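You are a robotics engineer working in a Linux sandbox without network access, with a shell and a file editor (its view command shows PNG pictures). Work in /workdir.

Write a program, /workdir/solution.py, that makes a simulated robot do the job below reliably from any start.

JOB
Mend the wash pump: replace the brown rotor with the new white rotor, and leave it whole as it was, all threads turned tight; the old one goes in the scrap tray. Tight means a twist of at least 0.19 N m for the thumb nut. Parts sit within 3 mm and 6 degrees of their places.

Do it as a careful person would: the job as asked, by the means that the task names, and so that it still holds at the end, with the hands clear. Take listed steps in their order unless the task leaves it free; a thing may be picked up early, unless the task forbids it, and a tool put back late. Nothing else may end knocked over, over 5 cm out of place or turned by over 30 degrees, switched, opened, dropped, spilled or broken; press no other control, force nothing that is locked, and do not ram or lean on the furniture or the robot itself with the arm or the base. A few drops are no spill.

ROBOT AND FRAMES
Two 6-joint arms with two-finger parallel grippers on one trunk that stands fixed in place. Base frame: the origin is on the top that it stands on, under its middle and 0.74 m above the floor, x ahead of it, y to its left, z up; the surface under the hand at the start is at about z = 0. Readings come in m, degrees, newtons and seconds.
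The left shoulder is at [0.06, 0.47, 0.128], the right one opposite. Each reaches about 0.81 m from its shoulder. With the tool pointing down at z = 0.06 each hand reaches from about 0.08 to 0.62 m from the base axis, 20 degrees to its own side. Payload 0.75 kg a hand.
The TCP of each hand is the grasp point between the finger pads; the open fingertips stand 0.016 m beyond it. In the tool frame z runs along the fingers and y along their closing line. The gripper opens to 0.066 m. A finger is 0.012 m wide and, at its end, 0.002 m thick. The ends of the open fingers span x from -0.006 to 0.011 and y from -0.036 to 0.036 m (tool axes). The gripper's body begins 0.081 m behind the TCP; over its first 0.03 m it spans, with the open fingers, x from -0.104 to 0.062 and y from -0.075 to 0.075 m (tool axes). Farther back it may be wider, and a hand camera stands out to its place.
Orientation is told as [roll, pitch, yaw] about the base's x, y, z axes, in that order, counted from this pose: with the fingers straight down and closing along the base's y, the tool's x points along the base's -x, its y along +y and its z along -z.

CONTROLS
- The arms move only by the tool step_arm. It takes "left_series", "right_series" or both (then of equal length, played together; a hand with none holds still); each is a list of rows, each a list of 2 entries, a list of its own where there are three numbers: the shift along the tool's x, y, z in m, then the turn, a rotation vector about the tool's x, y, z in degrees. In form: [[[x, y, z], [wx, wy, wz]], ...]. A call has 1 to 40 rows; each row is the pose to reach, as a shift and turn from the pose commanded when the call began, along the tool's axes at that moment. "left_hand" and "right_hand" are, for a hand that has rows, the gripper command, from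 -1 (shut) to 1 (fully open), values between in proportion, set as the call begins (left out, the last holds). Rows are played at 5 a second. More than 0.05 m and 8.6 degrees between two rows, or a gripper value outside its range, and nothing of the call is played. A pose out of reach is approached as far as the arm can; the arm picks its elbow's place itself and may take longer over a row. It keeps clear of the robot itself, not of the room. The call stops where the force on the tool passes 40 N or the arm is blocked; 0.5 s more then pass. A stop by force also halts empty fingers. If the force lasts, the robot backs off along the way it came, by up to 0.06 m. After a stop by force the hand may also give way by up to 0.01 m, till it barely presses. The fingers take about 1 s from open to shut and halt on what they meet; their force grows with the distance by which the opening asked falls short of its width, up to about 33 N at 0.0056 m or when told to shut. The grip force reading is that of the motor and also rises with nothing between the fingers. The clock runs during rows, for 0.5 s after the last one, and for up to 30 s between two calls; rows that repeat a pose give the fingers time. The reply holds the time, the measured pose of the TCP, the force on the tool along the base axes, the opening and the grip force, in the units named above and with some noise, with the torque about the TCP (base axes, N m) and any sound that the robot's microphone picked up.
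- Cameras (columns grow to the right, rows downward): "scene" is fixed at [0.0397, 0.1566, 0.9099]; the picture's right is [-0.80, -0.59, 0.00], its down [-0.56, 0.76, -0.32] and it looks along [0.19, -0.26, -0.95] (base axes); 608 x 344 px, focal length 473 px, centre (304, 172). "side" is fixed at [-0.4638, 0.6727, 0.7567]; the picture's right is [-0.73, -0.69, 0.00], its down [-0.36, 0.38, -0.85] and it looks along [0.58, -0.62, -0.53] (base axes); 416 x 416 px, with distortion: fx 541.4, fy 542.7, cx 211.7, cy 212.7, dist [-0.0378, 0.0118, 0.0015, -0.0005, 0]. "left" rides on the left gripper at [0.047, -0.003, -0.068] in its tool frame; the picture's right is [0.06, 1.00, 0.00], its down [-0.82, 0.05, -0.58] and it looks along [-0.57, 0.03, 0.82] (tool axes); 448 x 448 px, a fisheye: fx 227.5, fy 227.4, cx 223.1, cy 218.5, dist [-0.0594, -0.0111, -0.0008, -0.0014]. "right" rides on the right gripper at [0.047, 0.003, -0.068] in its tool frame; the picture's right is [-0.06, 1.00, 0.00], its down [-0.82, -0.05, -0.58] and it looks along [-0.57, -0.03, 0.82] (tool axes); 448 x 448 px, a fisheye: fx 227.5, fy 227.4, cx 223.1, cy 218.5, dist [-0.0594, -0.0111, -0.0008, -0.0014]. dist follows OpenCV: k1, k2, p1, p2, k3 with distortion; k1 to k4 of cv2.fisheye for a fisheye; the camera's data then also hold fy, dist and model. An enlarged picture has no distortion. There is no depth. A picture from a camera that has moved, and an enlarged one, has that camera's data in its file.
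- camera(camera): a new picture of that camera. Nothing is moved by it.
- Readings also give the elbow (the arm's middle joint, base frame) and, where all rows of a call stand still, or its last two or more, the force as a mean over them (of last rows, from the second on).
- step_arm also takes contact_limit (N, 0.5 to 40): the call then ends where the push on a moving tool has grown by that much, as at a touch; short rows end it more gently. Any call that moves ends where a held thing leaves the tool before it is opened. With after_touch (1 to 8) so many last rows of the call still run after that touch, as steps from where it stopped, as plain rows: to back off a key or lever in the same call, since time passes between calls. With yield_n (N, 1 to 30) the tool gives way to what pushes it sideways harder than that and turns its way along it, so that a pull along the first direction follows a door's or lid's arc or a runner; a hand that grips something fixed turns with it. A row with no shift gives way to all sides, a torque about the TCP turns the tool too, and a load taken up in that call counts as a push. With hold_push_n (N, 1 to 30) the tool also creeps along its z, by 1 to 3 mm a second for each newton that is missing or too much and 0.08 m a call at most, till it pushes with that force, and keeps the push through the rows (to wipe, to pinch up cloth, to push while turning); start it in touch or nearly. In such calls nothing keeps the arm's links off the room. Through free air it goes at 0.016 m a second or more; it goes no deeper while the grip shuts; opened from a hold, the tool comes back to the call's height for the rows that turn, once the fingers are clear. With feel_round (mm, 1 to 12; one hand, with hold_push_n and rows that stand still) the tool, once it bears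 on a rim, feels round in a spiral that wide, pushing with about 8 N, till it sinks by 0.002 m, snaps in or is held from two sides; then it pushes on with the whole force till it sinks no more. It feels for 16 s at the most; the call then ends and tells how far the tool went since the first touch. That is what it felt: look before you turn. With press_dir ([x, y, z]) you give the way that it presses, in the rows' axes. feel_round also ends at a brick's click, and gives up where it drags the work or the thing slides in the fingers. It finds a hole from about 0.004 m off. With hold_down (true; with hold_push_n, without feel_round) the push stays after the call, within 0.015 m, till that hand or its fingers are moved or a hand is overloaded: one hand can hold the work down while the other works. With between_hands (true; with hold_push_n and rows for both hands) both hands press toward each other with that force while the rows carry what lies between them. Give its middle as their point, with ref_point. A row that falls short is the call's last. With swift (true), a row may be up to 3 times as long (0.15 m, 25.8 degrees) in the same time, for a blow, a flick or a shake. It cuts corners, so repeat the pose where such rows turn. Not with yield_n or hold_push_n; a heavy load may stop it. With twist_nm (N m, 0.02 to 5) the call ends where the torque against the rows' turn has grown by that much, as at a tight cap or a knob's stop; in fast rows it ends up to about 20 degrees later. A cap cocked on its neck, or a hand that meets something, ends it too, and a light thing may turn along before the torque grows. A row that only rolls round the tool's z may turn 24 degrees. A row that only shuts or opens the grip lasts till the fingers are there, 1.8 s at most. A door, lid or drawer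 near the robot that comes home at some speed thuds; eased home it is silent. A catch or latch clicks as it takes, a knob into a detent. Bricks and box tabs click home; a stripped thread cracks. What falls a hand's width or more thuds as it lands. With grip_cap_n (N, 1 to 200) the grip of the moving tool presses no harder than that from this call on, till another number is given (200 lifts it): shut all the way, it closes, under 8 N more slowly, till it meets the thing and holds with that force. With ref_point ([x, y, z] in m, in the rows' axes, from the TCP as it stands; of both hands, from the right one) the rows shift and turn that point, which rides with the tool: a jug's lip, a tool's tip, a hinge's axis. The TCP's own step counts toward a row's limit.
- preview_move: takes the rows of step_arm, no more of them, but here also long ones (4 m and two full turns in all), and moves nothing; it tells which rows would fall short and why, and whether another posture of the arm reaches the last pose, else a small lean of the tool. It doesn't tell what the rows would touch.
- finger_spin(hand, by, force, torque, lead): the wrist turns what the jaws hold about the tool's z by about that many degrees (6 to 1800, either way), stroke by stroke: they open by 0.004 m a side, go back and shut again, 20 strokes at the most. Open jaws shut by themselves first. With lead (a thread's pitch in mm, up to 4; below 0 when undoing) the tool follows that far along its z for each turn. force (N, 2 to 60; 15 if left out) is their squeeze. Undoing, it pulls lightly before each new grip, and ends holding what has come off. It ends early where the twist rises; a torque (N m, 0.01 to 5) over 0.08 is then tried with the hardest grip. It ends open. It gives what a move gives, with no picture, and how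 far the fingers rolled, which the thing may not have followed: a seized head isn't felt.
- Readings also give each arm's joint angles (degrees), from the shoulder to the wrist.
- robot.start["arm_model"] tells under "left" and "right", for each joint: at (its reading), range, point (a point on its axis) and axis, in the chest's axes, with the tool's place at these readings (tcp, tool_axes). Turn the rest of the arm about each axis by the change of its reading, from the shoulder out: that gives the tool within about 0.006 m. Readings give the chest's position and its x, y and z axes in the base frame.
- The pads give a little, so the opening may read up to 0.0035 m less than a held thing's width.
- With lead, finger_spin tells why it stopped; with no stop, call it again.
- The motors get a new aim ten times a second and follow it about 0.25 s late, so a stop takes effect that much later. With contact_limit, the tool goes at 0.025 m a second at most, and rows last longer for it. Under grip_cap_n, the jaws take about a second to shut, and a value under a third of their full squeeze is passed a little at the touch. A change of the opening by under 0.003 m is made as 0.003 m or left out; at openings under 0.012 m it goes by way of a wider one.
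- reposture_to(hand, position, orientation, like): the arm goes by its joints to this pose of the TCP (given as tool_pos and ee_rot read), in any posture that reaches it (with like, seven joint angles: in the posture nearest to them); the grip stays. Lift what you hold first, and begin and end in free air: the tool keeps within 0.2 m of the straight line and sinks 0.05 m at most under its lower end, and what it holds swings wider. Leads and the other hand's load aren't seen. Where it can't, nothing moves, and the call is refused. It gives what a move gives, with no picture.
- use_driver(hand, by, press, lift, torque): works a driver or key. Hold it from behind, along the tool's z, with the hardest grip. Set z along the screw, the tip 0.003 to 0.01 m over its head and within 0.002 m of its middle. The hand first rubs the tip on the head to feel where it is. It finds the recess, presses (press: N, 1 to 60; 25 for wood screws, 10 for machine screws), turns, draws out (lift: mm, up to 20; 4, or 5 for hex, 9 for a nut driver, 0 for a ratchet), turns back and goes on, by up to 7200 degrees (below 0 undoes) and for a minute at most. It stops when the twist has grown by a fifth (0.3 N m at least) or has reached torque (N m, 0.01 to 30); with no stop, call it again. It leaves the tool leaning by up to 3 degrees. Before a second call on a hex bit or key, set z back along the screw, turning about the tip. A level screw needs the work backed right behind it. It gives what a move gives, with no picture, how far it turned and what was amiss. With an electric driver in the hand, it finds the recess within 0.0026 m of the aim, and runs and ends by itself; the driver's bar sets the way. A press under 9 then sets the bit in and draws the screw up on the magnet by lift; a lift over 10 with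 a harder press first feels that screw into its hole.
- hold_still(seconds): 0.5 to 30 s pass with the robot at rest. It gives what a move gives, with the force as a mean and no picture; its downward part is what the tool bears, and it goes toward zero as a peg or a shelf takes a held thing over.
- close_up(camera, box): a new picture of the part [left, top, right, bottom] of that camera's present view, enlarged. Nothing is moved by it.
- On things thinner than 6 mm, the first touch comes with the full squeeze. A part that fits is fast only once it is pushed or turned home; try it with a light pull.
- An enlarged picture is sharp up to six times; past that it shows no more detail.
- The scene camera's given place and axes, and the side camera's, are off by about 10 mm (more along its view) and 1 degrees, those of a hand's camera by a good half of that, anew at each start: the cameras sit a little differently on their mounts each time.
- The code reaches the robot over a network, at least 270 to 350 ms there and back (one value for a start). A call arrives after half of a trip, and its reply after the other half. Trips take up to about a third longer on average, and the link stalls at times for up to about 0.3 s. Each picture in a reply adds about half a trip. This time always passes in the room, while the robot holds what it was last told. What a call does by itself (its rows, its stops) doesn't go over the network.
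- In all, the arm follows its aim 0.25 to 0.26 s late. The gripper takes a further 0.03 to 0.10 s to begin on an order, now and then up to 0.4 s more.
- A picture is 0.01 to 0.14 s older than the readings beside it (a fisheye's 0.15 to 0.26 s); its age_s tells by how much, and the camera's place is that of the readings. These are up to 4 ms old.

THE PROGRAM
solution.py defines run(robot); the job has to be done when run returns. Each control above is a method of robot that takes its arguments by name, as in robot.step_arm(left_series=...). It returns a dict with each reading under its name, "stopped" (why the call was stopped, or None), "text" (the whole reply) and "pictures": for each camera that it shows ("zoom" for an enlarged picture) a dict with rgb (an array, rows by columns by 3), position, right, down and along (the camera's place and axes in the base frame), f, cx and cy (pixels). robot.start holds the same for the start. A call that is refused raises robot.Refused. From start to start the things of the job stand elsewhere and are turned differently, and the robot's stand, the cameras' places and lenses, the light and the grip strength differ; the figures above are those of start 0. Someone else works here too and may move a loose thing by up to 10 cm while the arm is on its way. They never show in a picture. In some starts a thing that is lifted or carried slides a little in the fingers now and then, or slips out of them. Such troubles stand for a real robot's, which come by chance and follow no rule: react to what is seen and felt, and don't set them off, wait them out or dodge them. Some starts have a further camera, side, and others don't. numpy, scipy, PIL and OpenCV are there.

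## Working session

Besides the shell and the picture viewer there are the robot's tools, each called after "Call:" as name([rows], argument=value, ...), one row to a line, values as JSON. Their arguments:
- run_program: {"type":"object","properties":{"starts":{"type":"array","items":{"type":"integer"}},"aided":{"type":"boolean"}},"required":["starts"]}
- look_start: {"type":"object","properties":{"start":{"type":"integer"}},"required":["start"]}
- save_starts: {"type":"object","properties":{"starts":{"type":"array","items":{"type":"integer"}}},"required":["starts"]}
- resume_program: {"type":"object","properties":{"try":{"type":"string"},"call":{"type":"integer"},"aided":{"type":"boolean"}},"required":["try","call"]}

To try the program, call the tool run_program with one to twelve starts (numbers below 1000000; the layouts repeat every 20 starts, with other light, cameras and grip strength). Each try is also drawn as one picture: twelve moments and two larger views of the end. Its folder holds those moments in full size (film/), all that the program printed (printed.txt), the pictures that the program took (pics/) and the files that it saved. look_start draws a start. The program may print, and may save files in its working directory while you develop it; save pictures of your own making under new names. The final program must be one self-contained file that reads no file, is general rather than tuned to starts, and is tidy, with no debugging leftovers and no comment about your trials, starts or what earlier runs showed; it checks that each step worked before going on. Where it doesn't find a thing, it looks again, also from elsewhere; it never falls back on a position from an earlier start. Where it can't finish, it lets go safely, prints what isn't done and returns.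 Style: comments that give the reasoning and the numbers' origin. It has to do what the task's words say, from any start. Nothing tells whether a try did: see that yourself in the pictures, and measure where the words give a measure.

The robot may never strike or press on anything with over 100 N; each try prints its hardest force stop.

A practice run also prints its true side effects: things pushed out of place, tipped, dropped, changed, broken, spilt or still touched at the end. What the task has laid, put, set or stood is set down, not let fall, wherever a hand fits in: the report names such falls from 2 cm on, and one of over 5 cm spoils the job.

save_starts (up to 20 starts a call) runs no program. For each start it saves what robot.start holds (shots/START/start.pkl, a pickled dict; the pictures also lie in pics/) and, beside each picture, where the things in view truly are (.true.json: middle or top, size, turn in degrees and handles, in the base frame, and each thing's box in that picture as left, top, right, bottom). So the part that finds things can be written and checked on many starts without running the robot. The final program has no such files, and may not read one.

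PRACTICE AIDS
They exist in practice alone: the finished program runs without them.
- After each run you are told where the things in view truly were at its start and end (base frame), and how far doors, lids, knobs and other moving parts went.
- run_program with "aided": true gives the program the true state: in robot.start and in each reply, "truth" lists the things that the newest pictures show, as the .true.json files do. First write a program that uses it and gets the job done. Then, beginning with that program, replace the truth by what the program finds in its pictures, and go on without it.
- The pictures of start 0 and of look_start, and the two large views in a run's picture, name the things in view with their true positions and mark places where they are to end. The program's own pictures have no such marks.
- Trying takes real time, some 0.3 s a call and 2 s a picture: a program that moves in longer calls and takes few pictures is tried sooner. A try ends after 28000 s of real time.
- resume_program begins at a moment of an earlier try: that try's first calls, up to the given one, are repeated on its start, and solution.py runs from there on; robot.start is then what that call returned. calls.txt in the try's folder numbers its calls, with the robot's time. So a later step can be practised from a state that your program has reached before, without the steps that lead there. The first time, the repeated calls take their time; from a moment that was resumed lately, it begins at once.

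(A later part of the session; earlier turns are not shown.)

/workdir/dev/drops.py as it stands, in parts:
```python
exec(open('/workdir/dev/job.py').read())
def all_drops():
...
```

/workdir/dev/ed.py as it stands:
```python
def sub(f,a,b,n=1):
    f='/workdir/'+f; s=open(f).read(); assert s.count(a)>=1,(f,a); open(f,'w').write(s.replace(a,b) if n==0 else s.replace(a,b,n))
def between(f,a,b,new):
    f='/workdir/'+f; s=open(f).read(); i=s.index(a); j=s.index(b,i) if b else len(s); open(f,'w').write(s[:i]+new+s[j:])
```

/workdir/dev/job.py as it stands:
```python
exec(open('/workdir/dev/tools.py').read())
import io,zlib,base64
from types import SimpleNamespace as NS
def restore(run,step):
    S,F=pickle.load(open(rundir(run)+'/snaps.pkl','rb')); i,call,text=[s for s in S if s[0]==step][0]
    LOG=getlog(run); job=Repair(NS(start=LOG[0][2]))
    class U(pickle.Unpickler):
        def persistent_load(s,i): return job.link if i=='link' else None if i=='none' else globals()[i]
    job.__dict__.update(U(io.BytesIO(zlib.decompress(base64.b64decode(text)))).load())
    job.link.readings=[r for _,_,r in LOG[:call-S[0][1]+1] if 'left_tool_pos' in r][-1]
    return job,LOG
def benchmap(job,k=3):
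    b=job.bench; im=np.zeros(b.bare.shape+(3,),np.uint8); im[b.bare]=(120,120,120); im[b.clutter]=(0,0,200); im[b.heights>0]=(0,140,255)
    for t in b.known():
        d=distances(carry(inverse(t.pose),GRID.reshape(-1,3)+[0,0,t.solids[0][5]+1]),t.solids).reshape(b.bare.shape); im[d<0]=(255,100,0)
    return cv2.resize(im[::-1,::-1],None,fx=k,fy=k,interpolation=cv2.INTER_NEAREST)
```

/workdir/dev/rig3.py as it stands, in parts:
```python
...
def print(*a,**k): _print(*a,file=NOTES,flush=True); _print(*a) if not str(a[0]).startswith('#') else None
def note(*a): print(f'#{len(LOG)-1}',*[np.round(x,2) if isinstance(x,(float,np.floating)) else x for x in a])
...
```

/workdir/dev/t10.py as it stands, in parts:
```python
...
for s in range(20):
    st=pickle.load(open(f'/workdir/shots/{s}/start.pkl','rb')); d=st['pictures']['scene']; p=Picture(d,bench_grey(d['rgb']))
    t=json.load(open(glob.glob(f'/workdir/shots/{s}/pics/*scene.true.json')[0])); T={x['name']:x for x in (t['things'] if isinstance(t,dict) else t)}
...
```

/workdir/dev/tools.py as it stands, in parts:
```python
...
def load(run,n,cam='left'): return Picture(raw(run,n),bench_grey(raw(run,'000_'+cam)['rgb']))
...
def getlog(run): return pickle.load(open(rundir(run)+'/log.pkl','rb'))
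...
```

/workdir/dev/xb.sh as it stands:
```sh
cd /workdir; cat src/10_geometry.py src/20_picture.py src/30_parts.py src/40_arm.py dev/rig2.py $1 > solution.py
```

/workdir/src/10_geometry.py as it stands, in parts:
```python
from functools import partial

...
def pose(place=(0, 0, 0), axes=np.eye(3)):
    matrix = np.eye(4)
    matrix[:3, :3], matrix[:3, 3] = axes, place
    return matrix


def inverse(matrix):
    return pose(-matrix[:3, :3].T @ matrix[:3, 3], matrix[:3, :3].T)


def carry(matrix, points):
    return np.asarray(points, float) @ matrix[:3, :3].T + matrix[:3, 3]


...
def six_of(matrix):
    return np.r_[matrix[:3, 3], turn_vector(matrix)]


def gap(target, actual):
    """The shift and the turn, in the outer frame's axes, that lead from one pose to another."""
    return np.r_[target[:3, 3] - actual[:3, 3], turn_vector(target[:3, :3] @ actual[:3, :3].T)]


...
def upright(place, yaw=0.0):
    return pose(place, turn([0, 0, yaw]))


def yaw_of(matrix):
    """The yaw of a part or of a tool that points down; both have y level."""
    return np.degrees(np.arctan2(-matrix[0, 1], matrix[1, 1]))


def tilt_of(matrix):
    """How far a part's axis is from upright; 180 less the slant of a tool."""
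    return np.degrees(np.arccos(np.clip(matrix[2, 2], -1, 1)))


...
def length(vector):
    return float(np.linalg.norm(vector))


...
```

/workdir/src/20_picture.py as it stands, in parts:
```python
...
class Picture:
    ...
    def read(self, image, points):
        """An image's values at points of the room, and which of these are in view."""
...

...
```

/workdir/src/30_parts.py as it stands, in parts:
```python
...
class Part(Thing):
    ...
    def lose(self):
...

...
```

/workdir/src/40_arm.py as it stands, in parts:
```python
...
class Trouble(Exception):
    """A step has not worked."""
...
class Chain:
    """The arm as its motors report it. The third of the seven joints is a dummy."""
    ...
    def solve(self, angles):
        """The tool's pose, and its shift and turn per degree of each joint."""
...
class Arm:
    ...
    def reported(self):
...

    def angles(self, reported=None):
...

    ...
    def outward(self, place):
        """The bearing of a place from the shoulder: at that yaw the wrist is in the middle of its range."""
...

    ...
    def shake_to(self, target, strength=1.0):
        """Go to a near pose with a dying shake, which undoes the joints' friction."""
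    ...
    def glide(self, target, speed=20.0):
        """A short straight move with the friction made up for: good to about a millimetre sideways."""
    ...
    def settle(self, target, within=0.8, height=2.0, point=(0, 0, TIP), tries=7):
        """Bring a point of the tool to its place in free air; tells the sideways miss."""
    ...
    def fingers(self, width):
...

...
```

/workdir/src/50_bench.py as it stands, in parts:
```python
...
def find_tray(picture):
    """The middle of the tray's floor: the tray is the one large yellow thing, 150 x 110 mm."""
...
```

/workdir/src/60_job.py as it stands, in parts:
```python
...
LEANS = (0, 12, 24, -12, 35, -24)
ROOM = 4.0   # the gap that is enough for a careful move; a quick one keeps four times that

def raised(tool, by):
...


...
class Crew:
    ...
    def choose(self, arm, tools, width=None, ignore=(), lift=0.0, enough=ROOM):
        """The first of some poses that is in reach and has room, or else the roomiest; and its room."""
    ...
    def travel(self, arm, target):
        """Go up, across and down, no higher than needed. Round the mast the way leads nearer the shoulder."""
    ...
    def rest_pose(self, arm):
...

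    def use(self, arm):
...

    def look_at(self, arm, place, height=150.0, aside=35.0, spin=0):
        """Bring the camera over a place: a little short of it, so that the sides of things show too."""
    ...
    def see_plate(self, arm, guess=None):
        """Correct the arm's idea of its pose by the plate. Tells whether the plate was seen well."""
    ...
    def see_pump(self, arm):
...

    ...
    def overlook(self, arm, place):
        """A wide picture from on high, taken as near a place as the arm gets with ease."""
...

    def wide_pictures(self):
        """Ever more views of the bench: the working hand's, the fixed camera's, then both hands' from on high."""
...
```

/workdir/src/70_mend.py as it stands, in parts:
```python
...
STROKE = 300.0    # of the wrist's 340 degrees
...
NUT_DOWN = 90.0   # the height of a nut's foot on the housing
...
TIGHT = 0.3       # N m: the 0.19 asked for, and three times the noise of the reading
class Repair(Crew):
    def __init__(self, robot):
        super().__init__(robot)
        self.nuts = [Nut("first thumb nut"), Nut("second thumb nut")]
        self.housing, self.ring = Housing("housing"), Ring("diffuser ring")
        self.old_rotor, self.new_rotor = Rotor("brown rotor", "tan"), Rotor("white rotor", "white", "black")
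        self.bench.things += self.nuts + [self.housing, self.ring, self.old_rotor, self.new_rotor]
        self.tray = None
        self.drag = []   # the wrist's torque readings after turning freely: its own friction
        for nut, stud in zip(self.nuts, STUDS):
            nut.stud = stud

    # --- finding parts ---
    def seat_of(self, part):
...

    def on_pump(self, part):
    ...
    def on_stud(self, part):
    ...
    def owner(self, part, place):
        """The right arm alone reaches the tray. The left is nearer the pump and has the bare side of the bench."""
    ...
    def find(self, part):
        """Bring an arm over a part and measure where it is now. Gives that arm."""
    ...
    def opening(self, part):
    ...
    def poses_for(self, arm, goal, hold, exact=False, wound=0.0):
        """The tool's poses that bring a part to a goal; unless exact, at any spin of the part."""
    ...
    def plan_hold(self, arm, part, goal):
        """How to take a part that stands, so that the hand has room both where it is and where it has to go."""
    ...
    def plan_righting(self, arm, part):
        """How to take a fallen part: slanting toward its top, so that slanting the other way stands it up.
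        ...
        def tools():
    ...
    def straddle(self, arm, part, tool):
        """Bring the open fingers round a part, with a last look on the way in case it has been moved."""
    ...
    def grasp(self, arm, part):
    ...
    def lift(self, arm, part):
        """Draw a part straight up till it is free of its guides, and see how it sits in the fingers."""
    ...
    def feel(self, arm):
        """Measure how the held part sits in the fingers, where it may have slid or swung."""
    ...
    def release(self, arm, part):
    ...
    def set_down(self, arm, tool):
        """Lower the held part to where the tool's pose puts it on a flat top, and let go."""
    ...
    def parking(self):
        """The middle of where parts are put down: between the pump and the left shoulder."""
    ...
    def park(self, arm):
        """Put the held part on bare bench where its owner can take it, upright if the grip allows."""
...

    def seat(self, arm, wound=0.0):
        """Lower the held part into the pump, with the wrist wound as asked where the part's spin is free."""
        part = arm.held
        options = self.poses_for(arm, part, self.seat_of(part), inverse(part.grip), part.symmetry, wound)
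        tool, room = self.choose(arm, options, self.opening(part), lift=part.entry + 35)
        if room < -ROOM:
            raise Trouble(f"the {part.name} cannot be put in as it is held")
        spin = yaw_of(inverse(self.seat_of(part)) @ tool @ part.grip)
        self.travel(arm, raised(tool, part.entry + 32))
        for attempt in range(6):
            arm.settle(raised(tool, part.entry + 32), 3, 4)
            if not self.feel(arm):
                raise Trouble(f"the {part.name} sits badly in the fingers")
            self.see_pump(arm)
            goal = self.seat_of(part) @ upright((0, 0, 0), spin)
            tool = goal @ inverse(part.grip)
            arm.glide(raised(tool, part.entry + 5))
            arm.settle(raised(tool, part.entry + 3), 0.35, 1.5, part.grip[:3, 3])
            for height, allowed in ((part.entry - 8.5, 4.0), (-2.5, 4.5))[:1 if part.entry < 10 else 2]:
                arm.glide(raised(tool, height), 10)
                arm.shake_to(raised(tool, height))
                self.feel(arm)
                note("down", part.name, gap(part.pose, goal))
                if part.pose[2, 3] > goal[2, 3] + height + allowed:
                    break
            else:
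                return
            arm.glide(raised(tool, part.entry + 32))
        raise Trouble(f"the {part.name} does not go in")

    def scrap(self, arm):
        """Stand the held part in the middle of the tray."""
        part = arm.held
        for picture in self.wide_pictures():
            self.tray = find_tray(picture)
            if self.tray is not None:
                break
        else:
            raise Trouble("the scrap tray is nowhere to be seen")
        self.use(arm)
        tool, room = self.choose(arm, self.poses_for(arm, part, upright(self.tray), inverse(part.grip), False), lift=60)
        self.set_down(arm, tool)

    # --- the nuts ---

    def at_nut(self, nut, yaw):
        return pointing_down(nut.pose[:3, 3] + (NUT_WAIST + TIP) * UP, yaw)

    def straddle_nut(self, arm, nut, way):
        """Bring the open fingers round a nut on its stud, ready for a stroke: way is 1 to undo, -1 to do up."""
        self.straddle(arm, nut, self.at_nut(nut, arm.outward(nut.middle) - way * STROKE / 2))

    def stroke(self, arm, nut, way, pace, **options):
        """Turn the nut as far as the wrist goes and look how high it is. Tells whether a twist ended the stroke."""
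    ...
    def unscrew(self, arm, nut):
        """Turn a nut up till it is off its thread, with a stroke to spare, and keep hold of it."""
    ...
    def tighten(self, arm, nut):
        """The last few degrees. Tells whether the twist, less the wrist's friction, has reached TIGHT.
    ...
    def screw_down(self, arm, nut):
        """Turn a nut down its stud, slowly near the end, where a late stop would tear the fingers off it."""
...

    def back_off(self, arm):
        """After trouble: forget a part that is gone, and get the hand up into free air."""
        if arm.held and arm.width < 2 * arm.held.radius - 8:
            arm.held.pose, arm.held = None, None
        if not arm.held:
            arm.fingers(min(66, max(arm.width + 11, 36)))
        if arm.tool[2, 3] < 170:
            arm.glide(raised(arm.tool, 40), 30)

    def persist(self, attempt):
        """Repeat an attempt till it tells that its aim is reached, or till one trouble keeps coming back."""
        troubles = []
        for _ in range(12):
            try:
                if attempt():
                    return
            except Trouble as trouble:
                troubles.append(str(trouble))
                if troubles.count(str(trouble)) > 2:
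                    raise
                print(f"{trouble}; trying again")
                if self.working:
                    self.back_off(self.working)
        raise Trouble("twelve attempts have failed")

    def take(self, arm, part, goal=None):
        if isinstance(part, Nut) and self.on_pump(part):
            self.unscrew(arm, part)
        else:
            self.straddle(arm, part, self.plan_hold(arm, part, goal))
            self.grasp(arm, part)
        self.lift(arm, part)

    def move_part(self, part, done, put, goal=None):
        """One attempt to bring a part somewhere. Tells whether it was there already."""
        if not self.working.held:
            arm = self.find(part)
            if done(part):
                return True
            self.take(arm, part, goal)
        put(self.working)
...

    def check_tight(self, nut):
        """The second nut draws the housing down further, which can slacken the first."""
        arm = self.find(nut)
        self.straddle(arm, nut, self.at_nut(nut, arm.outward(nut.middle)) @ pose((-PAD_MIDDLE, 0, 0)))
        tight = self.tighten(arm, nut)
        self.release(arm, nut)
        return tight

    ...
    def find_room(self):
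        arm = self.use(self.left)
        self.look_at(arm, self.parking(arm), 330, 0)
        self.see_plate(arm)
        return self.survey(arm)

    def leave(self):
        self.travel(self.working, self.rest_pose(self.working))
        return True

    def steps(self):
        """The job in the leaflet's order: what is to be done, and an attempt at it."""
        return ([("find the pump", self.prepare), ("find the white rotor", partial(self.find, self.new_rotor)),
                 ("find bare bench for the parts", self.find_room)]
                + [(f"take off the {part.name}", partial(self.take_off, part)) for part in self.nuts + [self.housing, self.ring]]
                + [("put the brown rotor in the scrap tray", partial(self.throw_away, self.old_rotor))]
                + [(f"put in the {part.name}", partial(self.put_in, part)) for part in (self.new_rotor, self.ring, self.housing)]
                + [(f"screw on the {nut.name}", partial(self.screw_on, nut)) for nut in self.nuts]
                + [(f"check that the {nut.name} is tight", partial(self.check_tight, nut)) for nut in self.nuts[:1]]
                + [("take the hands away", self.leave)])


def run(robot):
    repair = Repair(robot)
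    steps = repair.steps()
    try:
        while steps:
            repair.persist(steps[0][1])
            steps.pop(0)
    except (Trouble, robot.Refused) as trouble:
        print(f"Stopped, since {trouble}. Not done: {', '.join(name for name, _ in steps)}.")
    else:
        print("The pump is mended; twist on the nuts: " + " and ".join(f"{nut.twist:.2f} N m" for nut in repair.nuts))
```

```bash
cd /workdir && python - <<'E'
exec(open('dev/ed.py').read())
sub('src/60_job.py','''ROOM = 4.0   # the gap''','''SLANT = 47   # any farther from upright, and the hand's camera or body meets the bench
ROOM = 4.0   # the gap''')
between('src/70_mend.py','''    def seat(self, arm''','''    # --- the nuts ---''','''    def seat(self, arm, wound=0.0):
        """Lower the held part into the pump, with the wrist wound as asked where the part's spin is free.

        Tells whether that can be done as the part is held.
        """
        part = arm.held
        options = self.poses_for(arm, self.seat_of(part), inverse(part.grip), part.symmetry, wound)
        tool, room = self.choose(arm, options, self.opening(part), lift=part.entry + 35)
        if room < -ROOM:
            return False
        spin = yaw_of(inverse(self.seat_of(part)) @ tool @ part.grip)
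        self.travel(arm, raised(tool, part.entry + 32))
        for attempt in range(5):
            arm.settle(raised(tool, part.entry + 32), 3, 4)
            if not self.feel(arm):
                return False
            self.see_pump(arm)
            goal = self.seat_of(part) @ upright((0, 0, 0), spin)
            tool = goal @ inverse(part.grip)
            if self.room(arm, tool, self.opening(part), loaded=False) < -ROOM:
                return False
            arm.glide(raised(tool, part.entry + 5))
            arm.settle(raised(tool, part.entry + 3), 0.35, 1.5, part.grip[:3, 3])
            for height, allowed in ((part.entry - 8.5, 4.0), (-2.5, 4.5))[:1 if part.entry < 10 else 2]:
                arm.glide(raised(tool, height), 10)
                arm.shake_to(raised(tool, height))
                self.feel(arm)
                note("down", part.name, gap(part.pose, goal))
                if part.pose[2, 3] > goal[2, 3] + height + allowed:
                    break
            else:
                return True
            arm.glide(raised(tool, part.entry + 32))
        print(f"the {part.name} does not go in; taking it anew")
        return False

    def see_tray(self):
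        for picture in self.wide_pictures():
            self.tray = find_tray(picture)
            if self.tray is not None:
                return
        raise Trouble("the scrap tray is nowhere to be seen")

    def scrap(self, arm):
        """Stand the held part in the middle of the tray. Tells whether that can be done as it is held."""
        self.see_tray()
        self.use(arm)
        tool, room = self.choose(arm, self.poses_for(arm, upright(self.tray), inverse(arm.held.grip)), lift=60)
        if room > -ROOM:
            self.set_down(arm, tool)
        return room > -ROOM

''')
between('src/70_mend.py','''    def back_off(self''','''    def check_tight(''','''    def back_off(self, arm):
        """After trouble: give up a part that is gone, and get the hand up into free air."""
        if arm.held and arm.width < 2 * arm.held.radius - 8:
            arm.held.lose()
            arm.held = None
        if not arm.held:
            arm.fingers(min(66, max(arm.width + 11, 36)))
        if arm.tool[2, 3] < 170:
            arm.glide(raised(arm.tool, 40), 30)

    def persist(self, attempt):
        """Repeat an attempt till it tells that its aim is reached, or till one trouble keeps coming back."""
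        troubles = []
        for _ in range(15):
            try:
                if len(troubles) > handled:
                    pass
                if attempt():
                    return
            except Trouble as trouble:
                troubles.append(str(trouble))
                if troubles.count(str(trouble)) > 2:
                    raise
                print(f"{trouble}; trying again")
                if self.working:
                    self.back_off(self.working)
        raise Trouble("fifteen attempts have failed")

    def take(self, arm, part, goal):
        if self.on_stud(part):
            self.unscrew(arm, part)
        else:
            self.straddle(arm, part, self.plan_hold(arm, part, goal) if part.stands else self.plan_righting(arm, part))
            self.grasp(arm, part)
        self.lift(arm, part)

    def move_part(self, part, done, put=None, goal=None):
        """One attempt to bring a part somewhere. Tells whether it was there already.

        A part that is held askew or by the wrong arm is put down on the bench, to be taken anew.
        """
        if not self.working.held:
            arm = self.find(part)
            if done(part):
                return True
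            self.take(arm, part, goal)
        arm = self.working
        if not (put and arm is self.owner(part, part.middle) and part.lean < 40 and put(arm)):
            self.park(arm)
        return False

    def take_off(self, part):
        return self.move_part(part, lambda part: part.stands and part.pose[2, 3] < 5)

    def in_tray(self, part):
        if self.tray is None or self.on_pump(part):
            return False
        self.overlook(self.working, part.middle)
        self.see_tray()
        return length((part.middle - self.tray)[:2]) < 55   # half the tray's width

    def throw_away(self, part):
        return self.move_part(part, self.in_tray, self.scrap)

    def seated(self, part):
        off = six_of(inverse(self.seat_of(part)) @ part.pose)
        note("check", part.name, off)
        return length(off[:2]) < 2 and off[2] < 2.5 and tilt_of(part.pose) < 3

    def put_in(self, part):
        def put(arm):
            if self.seat(arm):
                self.release(arm, part)
            return not arm.held

        return self.move_part(part, self.seated, put, self.seat_of(part))

    def screw_on(self, nut):
        def put(arm):
            if nut.lean > 6 or not self.seat(arm, STROKE / 2):   # the wrist has to turn about the stud
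                return False
            self.screw_down(arm, nut)
            return True

        if self.move_part(nut, self.on_stud, put, self.seat_of(nut)):
            self.straddle_nut(self.left, nut, -1)
            self.screw_down(self.left, nut)
        return nut.twist >= TIGHT

''')
sub('src/70_mend.py','''                if len(troubles) > handled:
                    pass
''','')
sub('src/70_mend.py','''            nut.stud = stud
''','''            nut.stud, nut.twist = stud, 0.0
''')
sub('src/70_mend.py','''        self.look_at(arm, self.parking(arm), 330, 0)
        self.see_plate(arm)''','''        self.look_at(arm, self.parking(), 330, 0)
        self.see_plate(arm)''')
between('src/70_mend.py','''    def leave(self):''','''    def steps(self):''','''    def leave(self):
        """Put down what may still be held, and take the hand away."""
        arm = self.working
        if arm and arm.held:
            self.park(arm)
        if arm:
            self.travel(arm, self.rest_pose(arm))
        return True

''')
between('src/70_mend.py','''    except (Trouble, robot.Refused) as trouble:''','''    else:
        print("The pump''','''    except Trouble as trouble:
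        print(f"Stopped, since {trouble}. Not done: {', '.join(name for name, _ in steps)}.")
        with suppress(Trouble):
            repair.persist(repair.leave)
''')
sub('src/10_geometry.py','from functools import partial','from contextlib import suppress\nfrom functools import partial')
E
sed -n '/--- the nuts ---/,$p' src/70_mend.py
```

```text
    # --- the nuts ---

    def at_nut(self, nut, yaw):
        return pointing_down(nut.pose[:3, 3] + (NUT_WAIST + TIP) * UP, yaw)

    def straddle_nut(self, arm, nut, way):
        """Bring the open fingers round a nut on its stud, ready for a stroke: way is 1 to undo, -1 to do up."""
        self.straddle(arm, nut, self.at_nut(nut, arm.outward(nut.middle) - way * STROKE / 2))

    def stroke(self, arm, nut, way, pace, **options):
        """Turn the nut as far as the wrist goes and look how high it is. Tells whether a twist ended the stroke."""
        by = arm.outward(nut.middle) + way * STROKE / 2 - arm.wound(arm.tool)
        by = way * np.clip(way * by, 1, 36 * pace)
        stopped = arm.roll(by, pace, 0, PITCH * by / 360, **options)
        if abs(arm.width - 2 * nut.radius + 0.8) > 2.5 or not self.sight(arm, nut, [1, 1, 2, 0.3, 0.3, 1], 0):
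            raise Trouble(f"the fingers have lost the {nut.name}")
        if way < 0 and not stopped:
            self.drag.append(arm.reading("torque")[2])
        note("stroke", way, pace, bool(stopped), nut.pose[2, 3], carry(inverse(arm.tool), nut.middle), arm.reading("torque")[2])
        return stopped

    def swing_back(self, arm, nut, way):
        """Let go and turn back for the next stroke; the joints' friction lets the hand creep, so centre it anew."""
        arm.held = None
        yaw = arm.outward(nut.middle) - way * STROKE / 2
        arm.roll(yaw - arm.wound(arm.tool), 23, self.opening(nut))
        miss = gap(self.at_nut(nut, yaw), arm.tool)
        if length(miss[:2]) > 1.5 or abs(miss[2]) > 2.5:
            arm.settle(self.at_nut(nut, yaw), 1.0, 2.2)

    def unscrew(self, arm, nut):
        """Turn a nut up till it is off its thread, with a stroke to spare, and keep hold of it."""
        self.straddle_nut(arm, nut, 1)
        spare = 0
        for _ in range(14):
            self.stroke(arm, nut, 1, 10 if nut.pose[2, 3] < NUT_DOWN + 0.8 else 23)
            spare += nut.pose[2, 3] > nut.seat - 0.8
            if spare > 2:
                return self.grasp(arm, nut)
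            self.swing_back(arm, nut, 1)
        raise Trouble(f"the {nut.name} does not come undone")

    def tighten(self, arm, nut):
        """The last few degrees. Tells whether the twist, less the wrist's friction, has reached TIGHT.

        A nut that stands fast rolls out of the fingers unless it lies in the middle of the pads.
        """
        arm.fingers(self.opening(nut))
        yaw = max(arm.wound(arm.tool), arm.outward(nut.middle) - STROKE / 2 + 90)
        arm.settle(self.at_nut(nut, yaw) @ pose((-PAD_MIDDLE, 0, 0)))
        arm.fingers(0)
        if arm.roll(-45, 3, twist_nm=0.7 * TIGHT):
            for _ in range(8):
                arm.roll(-3, 1.5)   # the twist grows by 0.012 N m a degree
                nut.twist = arm.reading("torque")[2] - np.median(self.drag or [0.1])
                note("twist", nut.twist, arm.wound(arm.tool) - yaw, arm.width, carry(inverse(arm.tool), nut.middle))
                if nut.twist >= TIGHT:
                    return True
        return False

    def screw_down(self, arm, nut):
        """Turn a nut down its stud, slowly near the end, where a late stop would tear the fingers off it."""
        for _ in range(18):
            low = nut.pose[2, 3] < NUT_DOWN + 1.8
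            if self.stroke(arm, nut, -1, 8 if low else 23, twist_nm=0.07 if low else 0.15) and low:
                arm.held = None
                if self.tighten(arm, nut):
                    return self.release(arm, nut)
            self.swing_back(arm, nut, -1)
        raise Trouble(f"the {nut.name} does not come tight")

    # --- the steps ---

    def back_off(self, arm):
        """After trouble: give up a part that is gone, and get the hand up into free air."""
        if arm.held and arm.width < 2 * arm.held.radius - 8:
            arm.held.lose()
            arm.held = None
        if not arm.held:
            arm.fingers(min(66, max(arm.width + 11, 36)))
        if arm.tool[2, 3] < 170:
            arm.glide(raised(arm.tool, 40), 30)

    def persist(self, attempt):
        """Repeat an attempt till it tells that its aim is reached, or till one trouble keeps coming back."""
        troubles = []
        for _ in range(15):
            try:
                if attempt():
                    return
            except Trouble as trouble:
                troubles.append(str(trouble))
                if troubles.count(str(trouble)) > 2:
                    raise
                print(f"{trouble}; trying again")
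                if self.working:
                    self.back_off(self.working)
        raise Trouble("fifteen attempts have failed")

    def take(self, arm, part, goal):
        if self.on_stud(part):
            self.unscrew(arm, part)
        else:
            self.straddle(arm, part, self.plan_hold(arm, part, goal) if part.stands else self.plan_righting(arm, part))
            self.grasp(arm, part)
        self.lift(arm, part)

    def move_part(self, part, done, put=None, goal=None):
        """One attempt to bring a part somewhere. Tells whether it was there already.

        A part that is held askew or by the wrong arm is put down on the bench, to be taken anew.
        """
        if not self.working.held:
            arm = self.find(part)
            if done(part):
                return True
            self.take(arm, part, goal)
        arm = self.working
        if not (put and arm is self.owner(part, part.middle) and part.lean < 40 and put(arm)):
            self.park(arm)
        return False

    def take_off(self, part):
        return self.move_part(part, lambda part: part.stands and part.pose[2, 3] < 5)

    def in_tray(self, part):
        if self.tray is None or self.on_pump(part):
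            return False
        self.overlook(self.working, part.middle)
        self.see_tray()
        return length((part.middle - self.tray)[:2]) < 55   # half the tray's width

    def throw_away(self, part):
        return self.move_part(part, self.in_tray, self.scrap)

    def seated(self, part):
        off = six_of(inverse(self.seat_of(part)) @ part.pose)
        note("check", part.name, off)
        return length(off[:2]) < 2 and off[2] < 2.5 and tilt_of(part.pose) < 3

    def put_in(self, part):
        def put(arm):
            if self.seat(arm):
                self.release(arm, part)
            return not arm.held

        return self.move_part(part, self.seated, put, self.seat_of(part))

    def screw_on(self, nut):
        def put(arm):
            if nut.lean > 6 or not self.seat(arm, STROKE / 2):   # the wrist has to turn about the stud
                return False
            self.screw_down(arm, nut)
            return True

        if self.move_part(nut, self.on_stud, put, self.seat_of(nut)):
            self.straddle_nut(self.left, nut, -1)
            self.screw_down(self.left, nut)
        return nut.twist >= TIGHT

    def check_tight(self, nut):
        """The second nut draws the housing down further, which can slacken the first."""
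        arm = self.find(nut)
        self.straddle(arm, nut, self.at_nut(nut, arm.outward(nut.middle)) @ pose((-PAD_MIDDLE, 0, 0)))
        tight = self.tighten(arm, nut)
        self.release(arm, nut)
        return tight

    def prepare(self):
        self.set_up()
        for part in (self.housing, self.ring, self.old_rotor):
            part.pose = self.seat_of(part)
        for nut in self.nuts:
            nut.pose = raised(self.seat_of(nut), NUT_DOWN - nut.seat)
        return True

    def find_room(self):
        arm = self.use(self.left)
        self.look_at(arm, self.parking(), 330, 0)
        self.see_plate(arm)
        return self.survey(arm)

    def leave(self):
        """Put down what may still be held, and take the hand away."""
        arm = self.working
        if arm and arm.held:
            self.park(arm)
        if arm:
            self.travel(arm, self.rest_pose(arm))
        return True

    def steps(self):
        """The job in the leaflet's order: what is to be done, and an attempt at it."""
        return ([("find the pump", self.prepare), ("find the white rotor", partial(self.find, self.new_rotor)),
                 ("find bare bench for the parts", self.find_room)]
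                + [(f"take off the {part.name}", partial(self.take_off, part)) for part in self.nuts + [self.housing, self.ring]]
                + [("put the brown rotor in the scrap tray", partial(self.throw_away, self.old_rotor))]
                + [(f"put in the {part.name}", partial(self.put_in, part)) for part in (self.new_rotor, self.ring, self.housing)]
                + [(f"screw on the {nut.name}", partial(self.screw_on, nut)) for nut in self.nuts]
                + [(f"check that the {nut.name} is tight", partial(self.check_tight, nut)) for nut in self.nuts[:1]]
                + [("take the hands away", self.leave)])


def run(robot):
    repair = Repair(robot)
    steps = repair.steps()
    try:
        while steps:
            repair.persist(steps[0][1])
            steps.pop(0)
    except Trouble as trouble:
        print(f"Stopped, since {trouble}. Not done: {', '.join(name for name, _ in steps)}.")
        with suppress(Trouble):
            repair.persist(repair.leave)
    else:
        print("The pump is mended; twist on the nuts: " + " and ".join(f"{nut.twist:.2f} N m" for nut in repair.nuts))
```

```bash
cd /workdir && python - <<'E'
exec(open('dev/ed.py').read())
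between('src/70_mend.py','''    def persist(self''','''    def take(self''','''    def persist(self, attempt, troubled=False):
        """Repeat an attempt till it tells that its aim is reached, or till one trouble keeps coming back."""
        troubles = []
        for _ in range(15):
            try:
                if troubled and self.working:
                    self.back_off(self.working)
                troubled = False
                if attempt():
                    return
            except Trouble as trouble:
                troubled = True
                troubles.append(str(trouble))
                if troubles.count(str(trouble)) > 2:
                    raise
                print(f"{trouble}; trying again")
        raise Trouble("fifteen attempts have failed")

''')
sub('src/70_mend.py','repair.persist(repair.leave)','repair.persist(repair.leave, troubled=True)')
sub('src/70_mend.py','''            self.take(arm, part, goal)
        arm = self.working''','''            self.take(self.use(arm), part, goal)
        arm = self.working''')
sub('src/70_mend.py','''        for _ in range(18):
            low = nut.pose[2, 3] < NUT_DOWN + 1.8
            if self.stroke(arm, nut, -1, 8 if low else 23, twist_nm=0.07 if low else 0.15) and low:
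                arm.held = None
                if self.tighten(arm, nut):
                    return self.release(arm, nut)
''','''        arm.held = None
        for _ in range(18):
            low = nut.pose[2, 3] < NUT_DOWN + 1.8
            if self.stroke(arm, nut, -1, 8 if low else 23, twist_nm=0.07 if low else 0.15) and low and self.tighten(arm, nut):
                return self.release(arm, nut)
''')
sub('src/70_mend.py','''        arm.held = None
        yaw = arm.outward(nut.middle) - way * STROKE / 2
''','''        yaw = arm.outward(nut.middle) - way * STROKE / 2
''')
E
cat > /tmp/a.py <<'E'
exec(open('/workdir/dev/tools.py').read())
LOG=getlog('/workdir/runs/017_start15')
for n in range(328,342):
    name,k,r=LOG[n]
    if 'right_tool_pos' in r: print(n,name,len(k.get('right_series',[])),r['right_tool_pos'],r['right_ee_rot'],r['right_joint angles'],[x for x in r['text'].split('\n') if 'reach' in x])
    else: print(n,name)
E
python /tmp/a.py; grep -n "#3[0-9][0-9]" runs/017_start15/notes.txt
```

```text
328 step_arm 15 [0.425, -0.0289, 0.1222] [0.6, 1.2, -22.5] [49.9, 55.4, 0.0, 20.7, 1.4, 103.7, 72.7] []
329 camera
330 close_up
331 step_arm 20 [0.2176, 0.0808, 0.1223] [0.5, 0.3, 60.7] [73.8, 58.6, 0.0, 14.3, 0.6, 107.3, 13.2] []
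332 step_arm 1 [0.2176, 0.081, 0.1221] [0.5, 0.2, 60.8] [73.8, 58.7, 0.0, 14.2, 0.6, 107.3, 13.2] []
333 camera
334 step_arm 13 [0.2159, 0.0752, 0.1252] [0.4, 1.0, 60.9] [73.8, 54.5, 0.0, 21.8, 0.6, 104.6, 13.0] ['right hand out of reach, approached as far as the arm can: row 2 (row 2: joint 3 at its end (1 is at the shoulder); short by 0.017 m and 0.0 degrees)']
335 camera
336 step_arm 20 [0.2156, 0.0745, 0.1389] [0.5, 0.2, 61.0] [73.8, 54.5, 0.0, 19.0, 0.6, 106.6, 13.0] ['right hand out of reach, approached as far as the arm can: row 1 (row 1: the arm is stretched; short by 0.02 m and 0.0 degrees)']
337 step_arm 10 [0.3475, -0.041, 0.1293] [1.2, 0.6, 39.5] [55.7, 34.2, 0.0, 58.5, 1.3, 87.7, 16.0] []
338 camera
339 step_arm 20 [0.2934, 0.0534, 0.1237] [1.2, 0.3, 49.1] [65.5, 57.9, 0.0, 15.4, 1.3, 106.7, 16.8] ['right hand out of reach, approached as far as the arm can: row 5 (row 5: the arm is stretched; short by 0.015 m and 1.0 degrees)']
340 step_arm 11 [0.2469, 0.0869, 0.1194] [1.9, -3.3, 60.2] [71.0, 59.3, 0.0, 13.4, 1.3, 103.7, 11.0] ['right hand out of reach, approached as far as the arm can: row 3 (row 3: the arm is stretched; short by 0.013 m and 2.0 degrees)']
341 camera
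50:#308 t=783 identify right brown rotor 
51:#319 t=815 identify right brown rotor 
53:#321 t=821 back_off right
54:#327 t=829 identify right brown rotor 
55:#330 t=837 identify right brown rotor 
56:#333 t=844 identify right brown rotor 
57:#338 t=852 identify right brown rotor 
58:#356 t=896 identify right brown rotor 
59:#364 t=917 identify right brown rotor 
61:#371 t=926 back_off right
62:#376 t=928 identify right brown rotor 
63:#378 t=936 identify right brown rotor 
64:#381 t=943 identify right brown rotor 
65:#386 t=953 identify right brown rotor 
67:#394 t=977 back_off right
69:#394 t=977 back_off right
71:#394 t=977 back_off right
```

```bash
cd /workdir && cat > /tmp/a.py <<'E'
exec(open('/workdir/dev/job.py').read())
for s in range(20):
    st=pickle.load(open(f'/workdir/shots/{s}/start.pkl','rb')); print(s,[Chain(st,a).points[1] for a in('left','right')])
job,LOG=restore('/workdir/runs/017_start15',7)
a=job.right; print(a.errors)
for n in (328,331,334,337,339):
    job.link.readings=LOG[n][2]; print(a.angles(),length(carry(a.reported(),(0,0,-105))-a.chain.points[1]),length(carry(a.tool,(0,0,-105))-a.shoulder),a.tool[:3,3])
print(open('/workdir/runs/017_start15/notes.txt').read()[-2500:])
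E
python /tmp/a.py
```

```text
0 [array([ 59.9, 470.2, 128.1]), array([  59.9, -469.8,  128.1])]
1 [array([ 60.3, 470.1, 127.9]), array([  60.3, -469.9,  127.9])]
2 [array([ 59.9, 469.9, 127.9]), array([  59.9, -470.1,  127.9])]
3 [array([ 60. , 470. , 128.1]), array([  60. , -470. ,  128.1])]
4 [array([ 60., 470., 128.]), array([  60., -470.,  128.])]
5 [array([ 60.1, 470.2, 127.9]), array([  60.1, -469.8,  127.9])]
6 [array([ 60.1, 469.9, 128. ]), array([  60.1, -470.1,  128. ])]
7 [array([ 60. , 470. , 127.9]), array([  60. , -470. ,  127.9])]
8 [array([ 60.1, 470.2, 128. ]), array([  60.1, -469.8,  128. ])]
9 [array([ 60. , 469.8, 127.9]), array([  60. , -470.2,  127.9])]
10 [array([ 59.9, 469.9, 127.9]), array([  59.9, -470.1,  127.9])]
11 [array([ 60.1, 469.8, 127.9]), array([  60.1, -470.2,  127.9])]
12 [array([ 60.2, 469.9, 127.9]), array([  60.2, -470.1,  127.9])]
13 [array([ 60. , 470.1, 128. ]), array([  60. , -469.9,  128. ])]
14 [array([ 59.9, 470. , 128. ]), array([  59.9, -470. ,  128. ])]
15 [array([ 60. , 469.9, 128. ]), array([  60. , -470.1,  128. ])]
16 [array([ 60.1, 469.9, 127.9]), array([  60.1, -470.1,  127.9])]
17 [array([ 60. , 470.2, 128. ]), array([  60. , -469.8,  128. ])]
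18 [array([ 59.9, 469.9, 128. ]), array([  59.9, -470.1,  128. ])]
19 [array([ 59.9, 470. , 127.9]), array([  59.9, -470. ,  127.9])]
[0. 0. 0. 0. 0. 0. 0. 0. 0. 0. 0. 0. 0. 0. 0. 0. 0. 0. 0. 0. 0. 0. 0.]
[ 49.93  55.39  20.64   1.41 103.77  72.72] 580.7411928929771 580.7377174491601 [425.  -28.9 122.2]
[ 73.84  58.41  14.61   0.59 107.19  13.26] 581.8590516676894 581.8634128361623 [217.6  80.8 122.3]
[ 73.83  54.52  21.75   0.64 104.65  13.04] 577.8726869846815 577.8699231129809 [215.9  75.2 125.2]
[55.67 34.16 58.49  1.33 87.63 16.06] 527.7486075255404 527.7490575987124 [347.5 -41.  129.3]
[ 65.54  57.8   15.56   1.3  106.62  16.76] 581.8418498680247 581.8475264046812 [293.4  53.4 123.7]
5   0.63 -90.41] tilt 180 size [0.025, 0.025, 0.014]
#95 t=249 STEP 4 second thumb nut
#111 stroke 1 10 False 90.0 [-0.77  0.21 10.88] -0.08
#114 stroke 1 10 False 90.74 [-0.35  0.06 12.03] -0.09
#117 stroke 1 10 False 91.69 [-0.46 -0.36 12.09] -0.06
#120 stroke 1 23 False 92.32 [-0.16 -0.21 13.36] -0.02
#123 stroke 1 23 False 93.31 [-0.98 -0.11 13.06] -0.07
#126 stroke 1 23 False 94.09 [-1.01  0.01 12.98] -0.09
#129 stroke 1 23 False 94.82 [-1.15 -0.23 13.15] -0.06
#132 stroke 1 23 False 95.45 [-0.32  0.12 12.72] -0.07
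#135 stroke 1 23 False 95.59 [-0.61 -0.08 12.6 ] -0.03
#138 stroke 1 23 False 95.77 [-0.69 -0.09 12.92] -0.05
#139 t=394 lift left second thumb nut
#150 DROP second thumb nut lean 0 h 77.52 moved [ 57.42   1.4  -84.84] tilt 0 size [0.025, 0.025, 0.014]
#160 t=434 STEP 5 housing
#173 t=466 lift left housing
#183 DROP housing lean 20 h 82.04 moved [  6.57 -17.67 -88.25] tilt 0 size [0.12, 0.09, 0.056]
#193 t=504 STEP 6 diffuser ring
#208 t=545 lift left diffuser ring
#218 DROP diffuser ring lean 35 h 69.59 moved [  12.54 -105.72  -78.07] tilt 180 size [0.046, 0.046, 0.025]
#228 t=585 STEP 7 brown rotor
#230 t=595 calibrate right
#263 t=666 lift right brown rotor
a place is out of the right arm's reach; trying again
#266 t=671 back_off right
#272 SOUND heard: thud
the brown rotor is no longer where it was; trying again
#278 t=698 back_off right
#283 t=703 identify right brown rotor 
#287 t=714 identify right brown rotor 
#293 t=732 identify right brown rotor 
#308 t=783 identify right brown rotor 
#319 t=815 identify right brown rotor 
the brown rotor is nowhere to be seen; trying again
#321 t=821 back_off right
#327 t=829 identify right brown rotor 
#330 t=837 identify right brown rotor 
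#333 t=844 identify right brown rotor 
#338 t=852 identify right brown rotor 
#356 t=896 identify right brown rotor 
#364 t=917 identify right brown rotor 
the brown rotor is nowhere to be seen; trying again
#371 t=926 back_off right
#376 t=928 identify right brown rotor 
#378 t=936 identify right brown rotor 
#381 t=943 identify right brown rotor 
#386 t=953 identify right brown rotor 
the right arm has no clear way; trying again
#394 t=977 back_off right
the right hand cannot get over a place to look at it; trying again
#394 t=977 back_off right
the right hand cannot get over a place to look at it; trying again
#394 t=977 back_off right
Stopped, since the right hand cannot get over a place to look at it. Not done: brown rotor, white rotor.
real 1061 cpu 77
```

```bash
cd /workdir && cat > /tmp/a.py <<'E'
exec(open('/workdir/dev/job.py').read())
for d in sorted(glob.glob('/workdir/runs/01[67]_*')):
    LOG=getlog(d); out=d[-11:]
    for side in('left','right'):
        A=np.array([r[side+'_joint angles']+[n]+r[side+'_ee_rot']+[1000*r[side+'_width'],r[side+'_grip_force']] for n,(_,_,r) in enumerate(LOG) if 'left_tool_pos' in r]); j=np.argmin(A[:,3]); H=A[A[:,-1]>20]
        out+=f" {side[0]} elbow min {A[j,3]:.0f} @{A[j,7]:.0f} wrist min {A[:,5].min():.0f} "
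        if len(H): j=np.argmin(H[:,3]); out+=f"held {H[j,3]:.0f} @{H[j,7]:.0f} w{H[j,-2]:.0f} rot {H[j,8:11]} |"
    print(out)
st=LOG[0][2]; c=Chain(st,'right')
for e in (2,10,15,20,25,30,35,40):
    a=c.at.copy(); a[2]=e; print(e,length(carry(c.solve(a)[0],(0,0,-105))-c.points[1]))
E
python /tmp/a.py; grep -n "elbow\|588" dev/src_v16/*.py
```

```text
/016_start0 l elbow min 50 @84 wrist min 46 held 60 @446 w23 rot [-0.4 -0.7 75.7] | r elbow min 22 @202 wrist min 59 held 59 @231 w32 rot [-0.7  0.5 73.8] |
016_start10 l elbow min 15 @105 wrist min 48 held 39 @455 w24 rot [-5.  -5.3 81. ] | r elbow min 13 @8 wrist min 34 held 46 @244 w33 rot [ 0.5 -0.8 70. ] |
016_start12 l elbow min 30 @282 wrist min 39 held 58 @172 w0 rot [ 1.6  0.3 75.9] | r elbow min 13 @11 wrist min 77 
016_start14 l elbow min 72 @108 wrist min 44 held 79 @451 w23 rot [-0.5  0.  90.3] | r elbow min 19 @1 wrist min 16 held 61 @274 w32 rot [  1.  -31.5  69.8] |
016_start16 l elbow min 54 @106 wrist min 42 held 64 @151 w24 rot [ 3.7  3.6 78.4] | r elbow min 35 @15 wrist min 71 
016_start18 l elbow min 53 @264 wrist min 42 held 83 @278 w32 rot [  1.2  -0.8 -90.6] | r elbow min 34 @216 wrist min 26 held 58 @242 w32 rot [  0.7 -22.8  77.4] |
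016_start19 l elbow min 56 @105 wrist min 46 held 63 @445 w23 rot [-2.6 -1.9 85.5] | r elbow min 27 @15 wrist min 40 held 37 @263 w32 rot [ -2.2 -11.4  70.9] |
/016_start2 l elbow min 68 @90 wrist min 43 held 77 @456 w24 rot [-1.7  0.7 72.7] | r elbow min 14 @221 wrist min 54 held 29 @237 w32 rot [-3.5 -2.  82. ] |
/016_start3 l elbow min 60 @97 wrist min 42 held 71 @463 w24 rot [-2.  -0.2 75.5] | r elbow min 15 @228 wrist min 59 held 49 @247 w32 rot [ -4.9 -10.1  76.9] |
/016_start5 l elbow min 14 @447 wrist min 37 held 70 @154 w23 rot [ 3.   2.7 85.6] | r elbow min 13 @20 wrist min 51 held 37 @274 w32 rot [-0.7 -8.4 70.2] |
/016_start7 l elbow min 29 @364 wrist min 40 held 48 @158 w24 rot [ 0.   1.2 80.7] | r elbow min 19 @19 wrist min 73 
/016_start9 l elbow min 16 @111 wrist min 46 held 26 @457 w24 rot [ 2.3  0.7 75. ] | r elbow min 55 @8 wrist min 58 held 75 @275 w32 rot [ 2.5  2.6 72.4] |
/017_start0 l elbow min 50 @97 wrist min 64 held 62 @135 w24 rot [ 0.5  0.  75.1] | r elbow min 60 @0 wrist min 92 
/017_start1 l elbow min 40 @118 wrist min 41 held 57 @159 w24 rot [ 2.7  2.4 76.9] | r elbow min 16 @8 wrist min 72 held 45 @266 w32 rot [-2.2 -2.3 74.4] |
017_start11 l elbow min 60 @21 wrist min 45 held 80 @132 w23 rot [-0.2 -3.  84.7] | r elbow min 14 @1 wrist min 37 held 40 @263 w33 rot [ -3.7 -36.7  74.2] |
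017_start13 l elbow min 28 @336 wrist min 45 held 68 @133 w23 rot [ 4.8  1.  86.4] | r elbow min 16 @273 wrist min 50 held 28 @256 w33 rot [  1.3 -10.   66.9] |
017_start15 l elbow min 30 @353 wrist min 24 held 68 @141 w23 rot [-2.2 -0.6 84.9] | r elbow min 13 @380 wrist min 61 held 30 @267 w32 rot [  0.  -11.8  69.5] |
017_start16 l elbow min 53 @114 wrist min 49 held 64 @157 w24 rot [ 3.9  2.9 77.8] | r elbow min 15 @271 wrist min 71 held 17 @267 w32 rot [-0.5 -3.9 16.3] |
017_start17 l elbow min 13 @407 wrist min 27 held 67 @157 w23 rot [-0.7 -2.  85.5] | r elbow min 22 @35 wrist min 40 held 28 @265 w32 rot [ -2.3 -12.4  69. ] |
/017_start2 l elbow min 19 @300 wrist min 55 held 74 @217 w44 rot [  0.8  -1.8 -75.6] | r elbow min 24 @252 wrist min 84 
/017_start3 l elbow min 11 @98 wrist min 39 held 103 @75 w0 rot [-3.   0.8 79.4] | r elbow min 14 @125 wrist min 85 
/017_start4 l elbow min 56 @92 wrist min 48 held 68 @133 w23 rot [ 0.1  0.6 84.1] | r elbow min 21 @238 wrist min 73 held 42 @262 w33 rot [ -2.2 -11.5  71.6] |
/017_start6 l elbow min 32 @312 wrist min 12 held 58 @162 w24 rot [ 3.4  1.5 79.6] | r elbow min 28 @253 wrist min 69 held 44 @273 w32 rot [ 1.5 -0.7 66.9] |
/017_start8 l elbow min 69 @285 wrist min 56 held 83 @139 w23 rot [ 3.5  2.3 89.3] | r elbow min 15 @268 wrist min 38 held 17 @265 w32 rot [ 2.5 -1.1 56.7] |
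2 580.7441723872757
10 576.109133967121
15 571.7886750696356
20 566.3827406800655
25 559.9017068910022
30 552.3580177415408
35 543.7661640632193
40 534.1426591339189
dev/src_v16/40_arm.py:65:# the sag at shoulder and elbow, where it stands, how its camera sits about the
dev/src_v16/40_arm.py:153:        """Whether a pose can be taken with the elbow well bent and every joint off its stops."""
dev/src_v16/40_arm.py:155:        if not 170 < wrist < 588 or abs(self.wound(target) - self.outward(target[:3, 3])) > 158:
```

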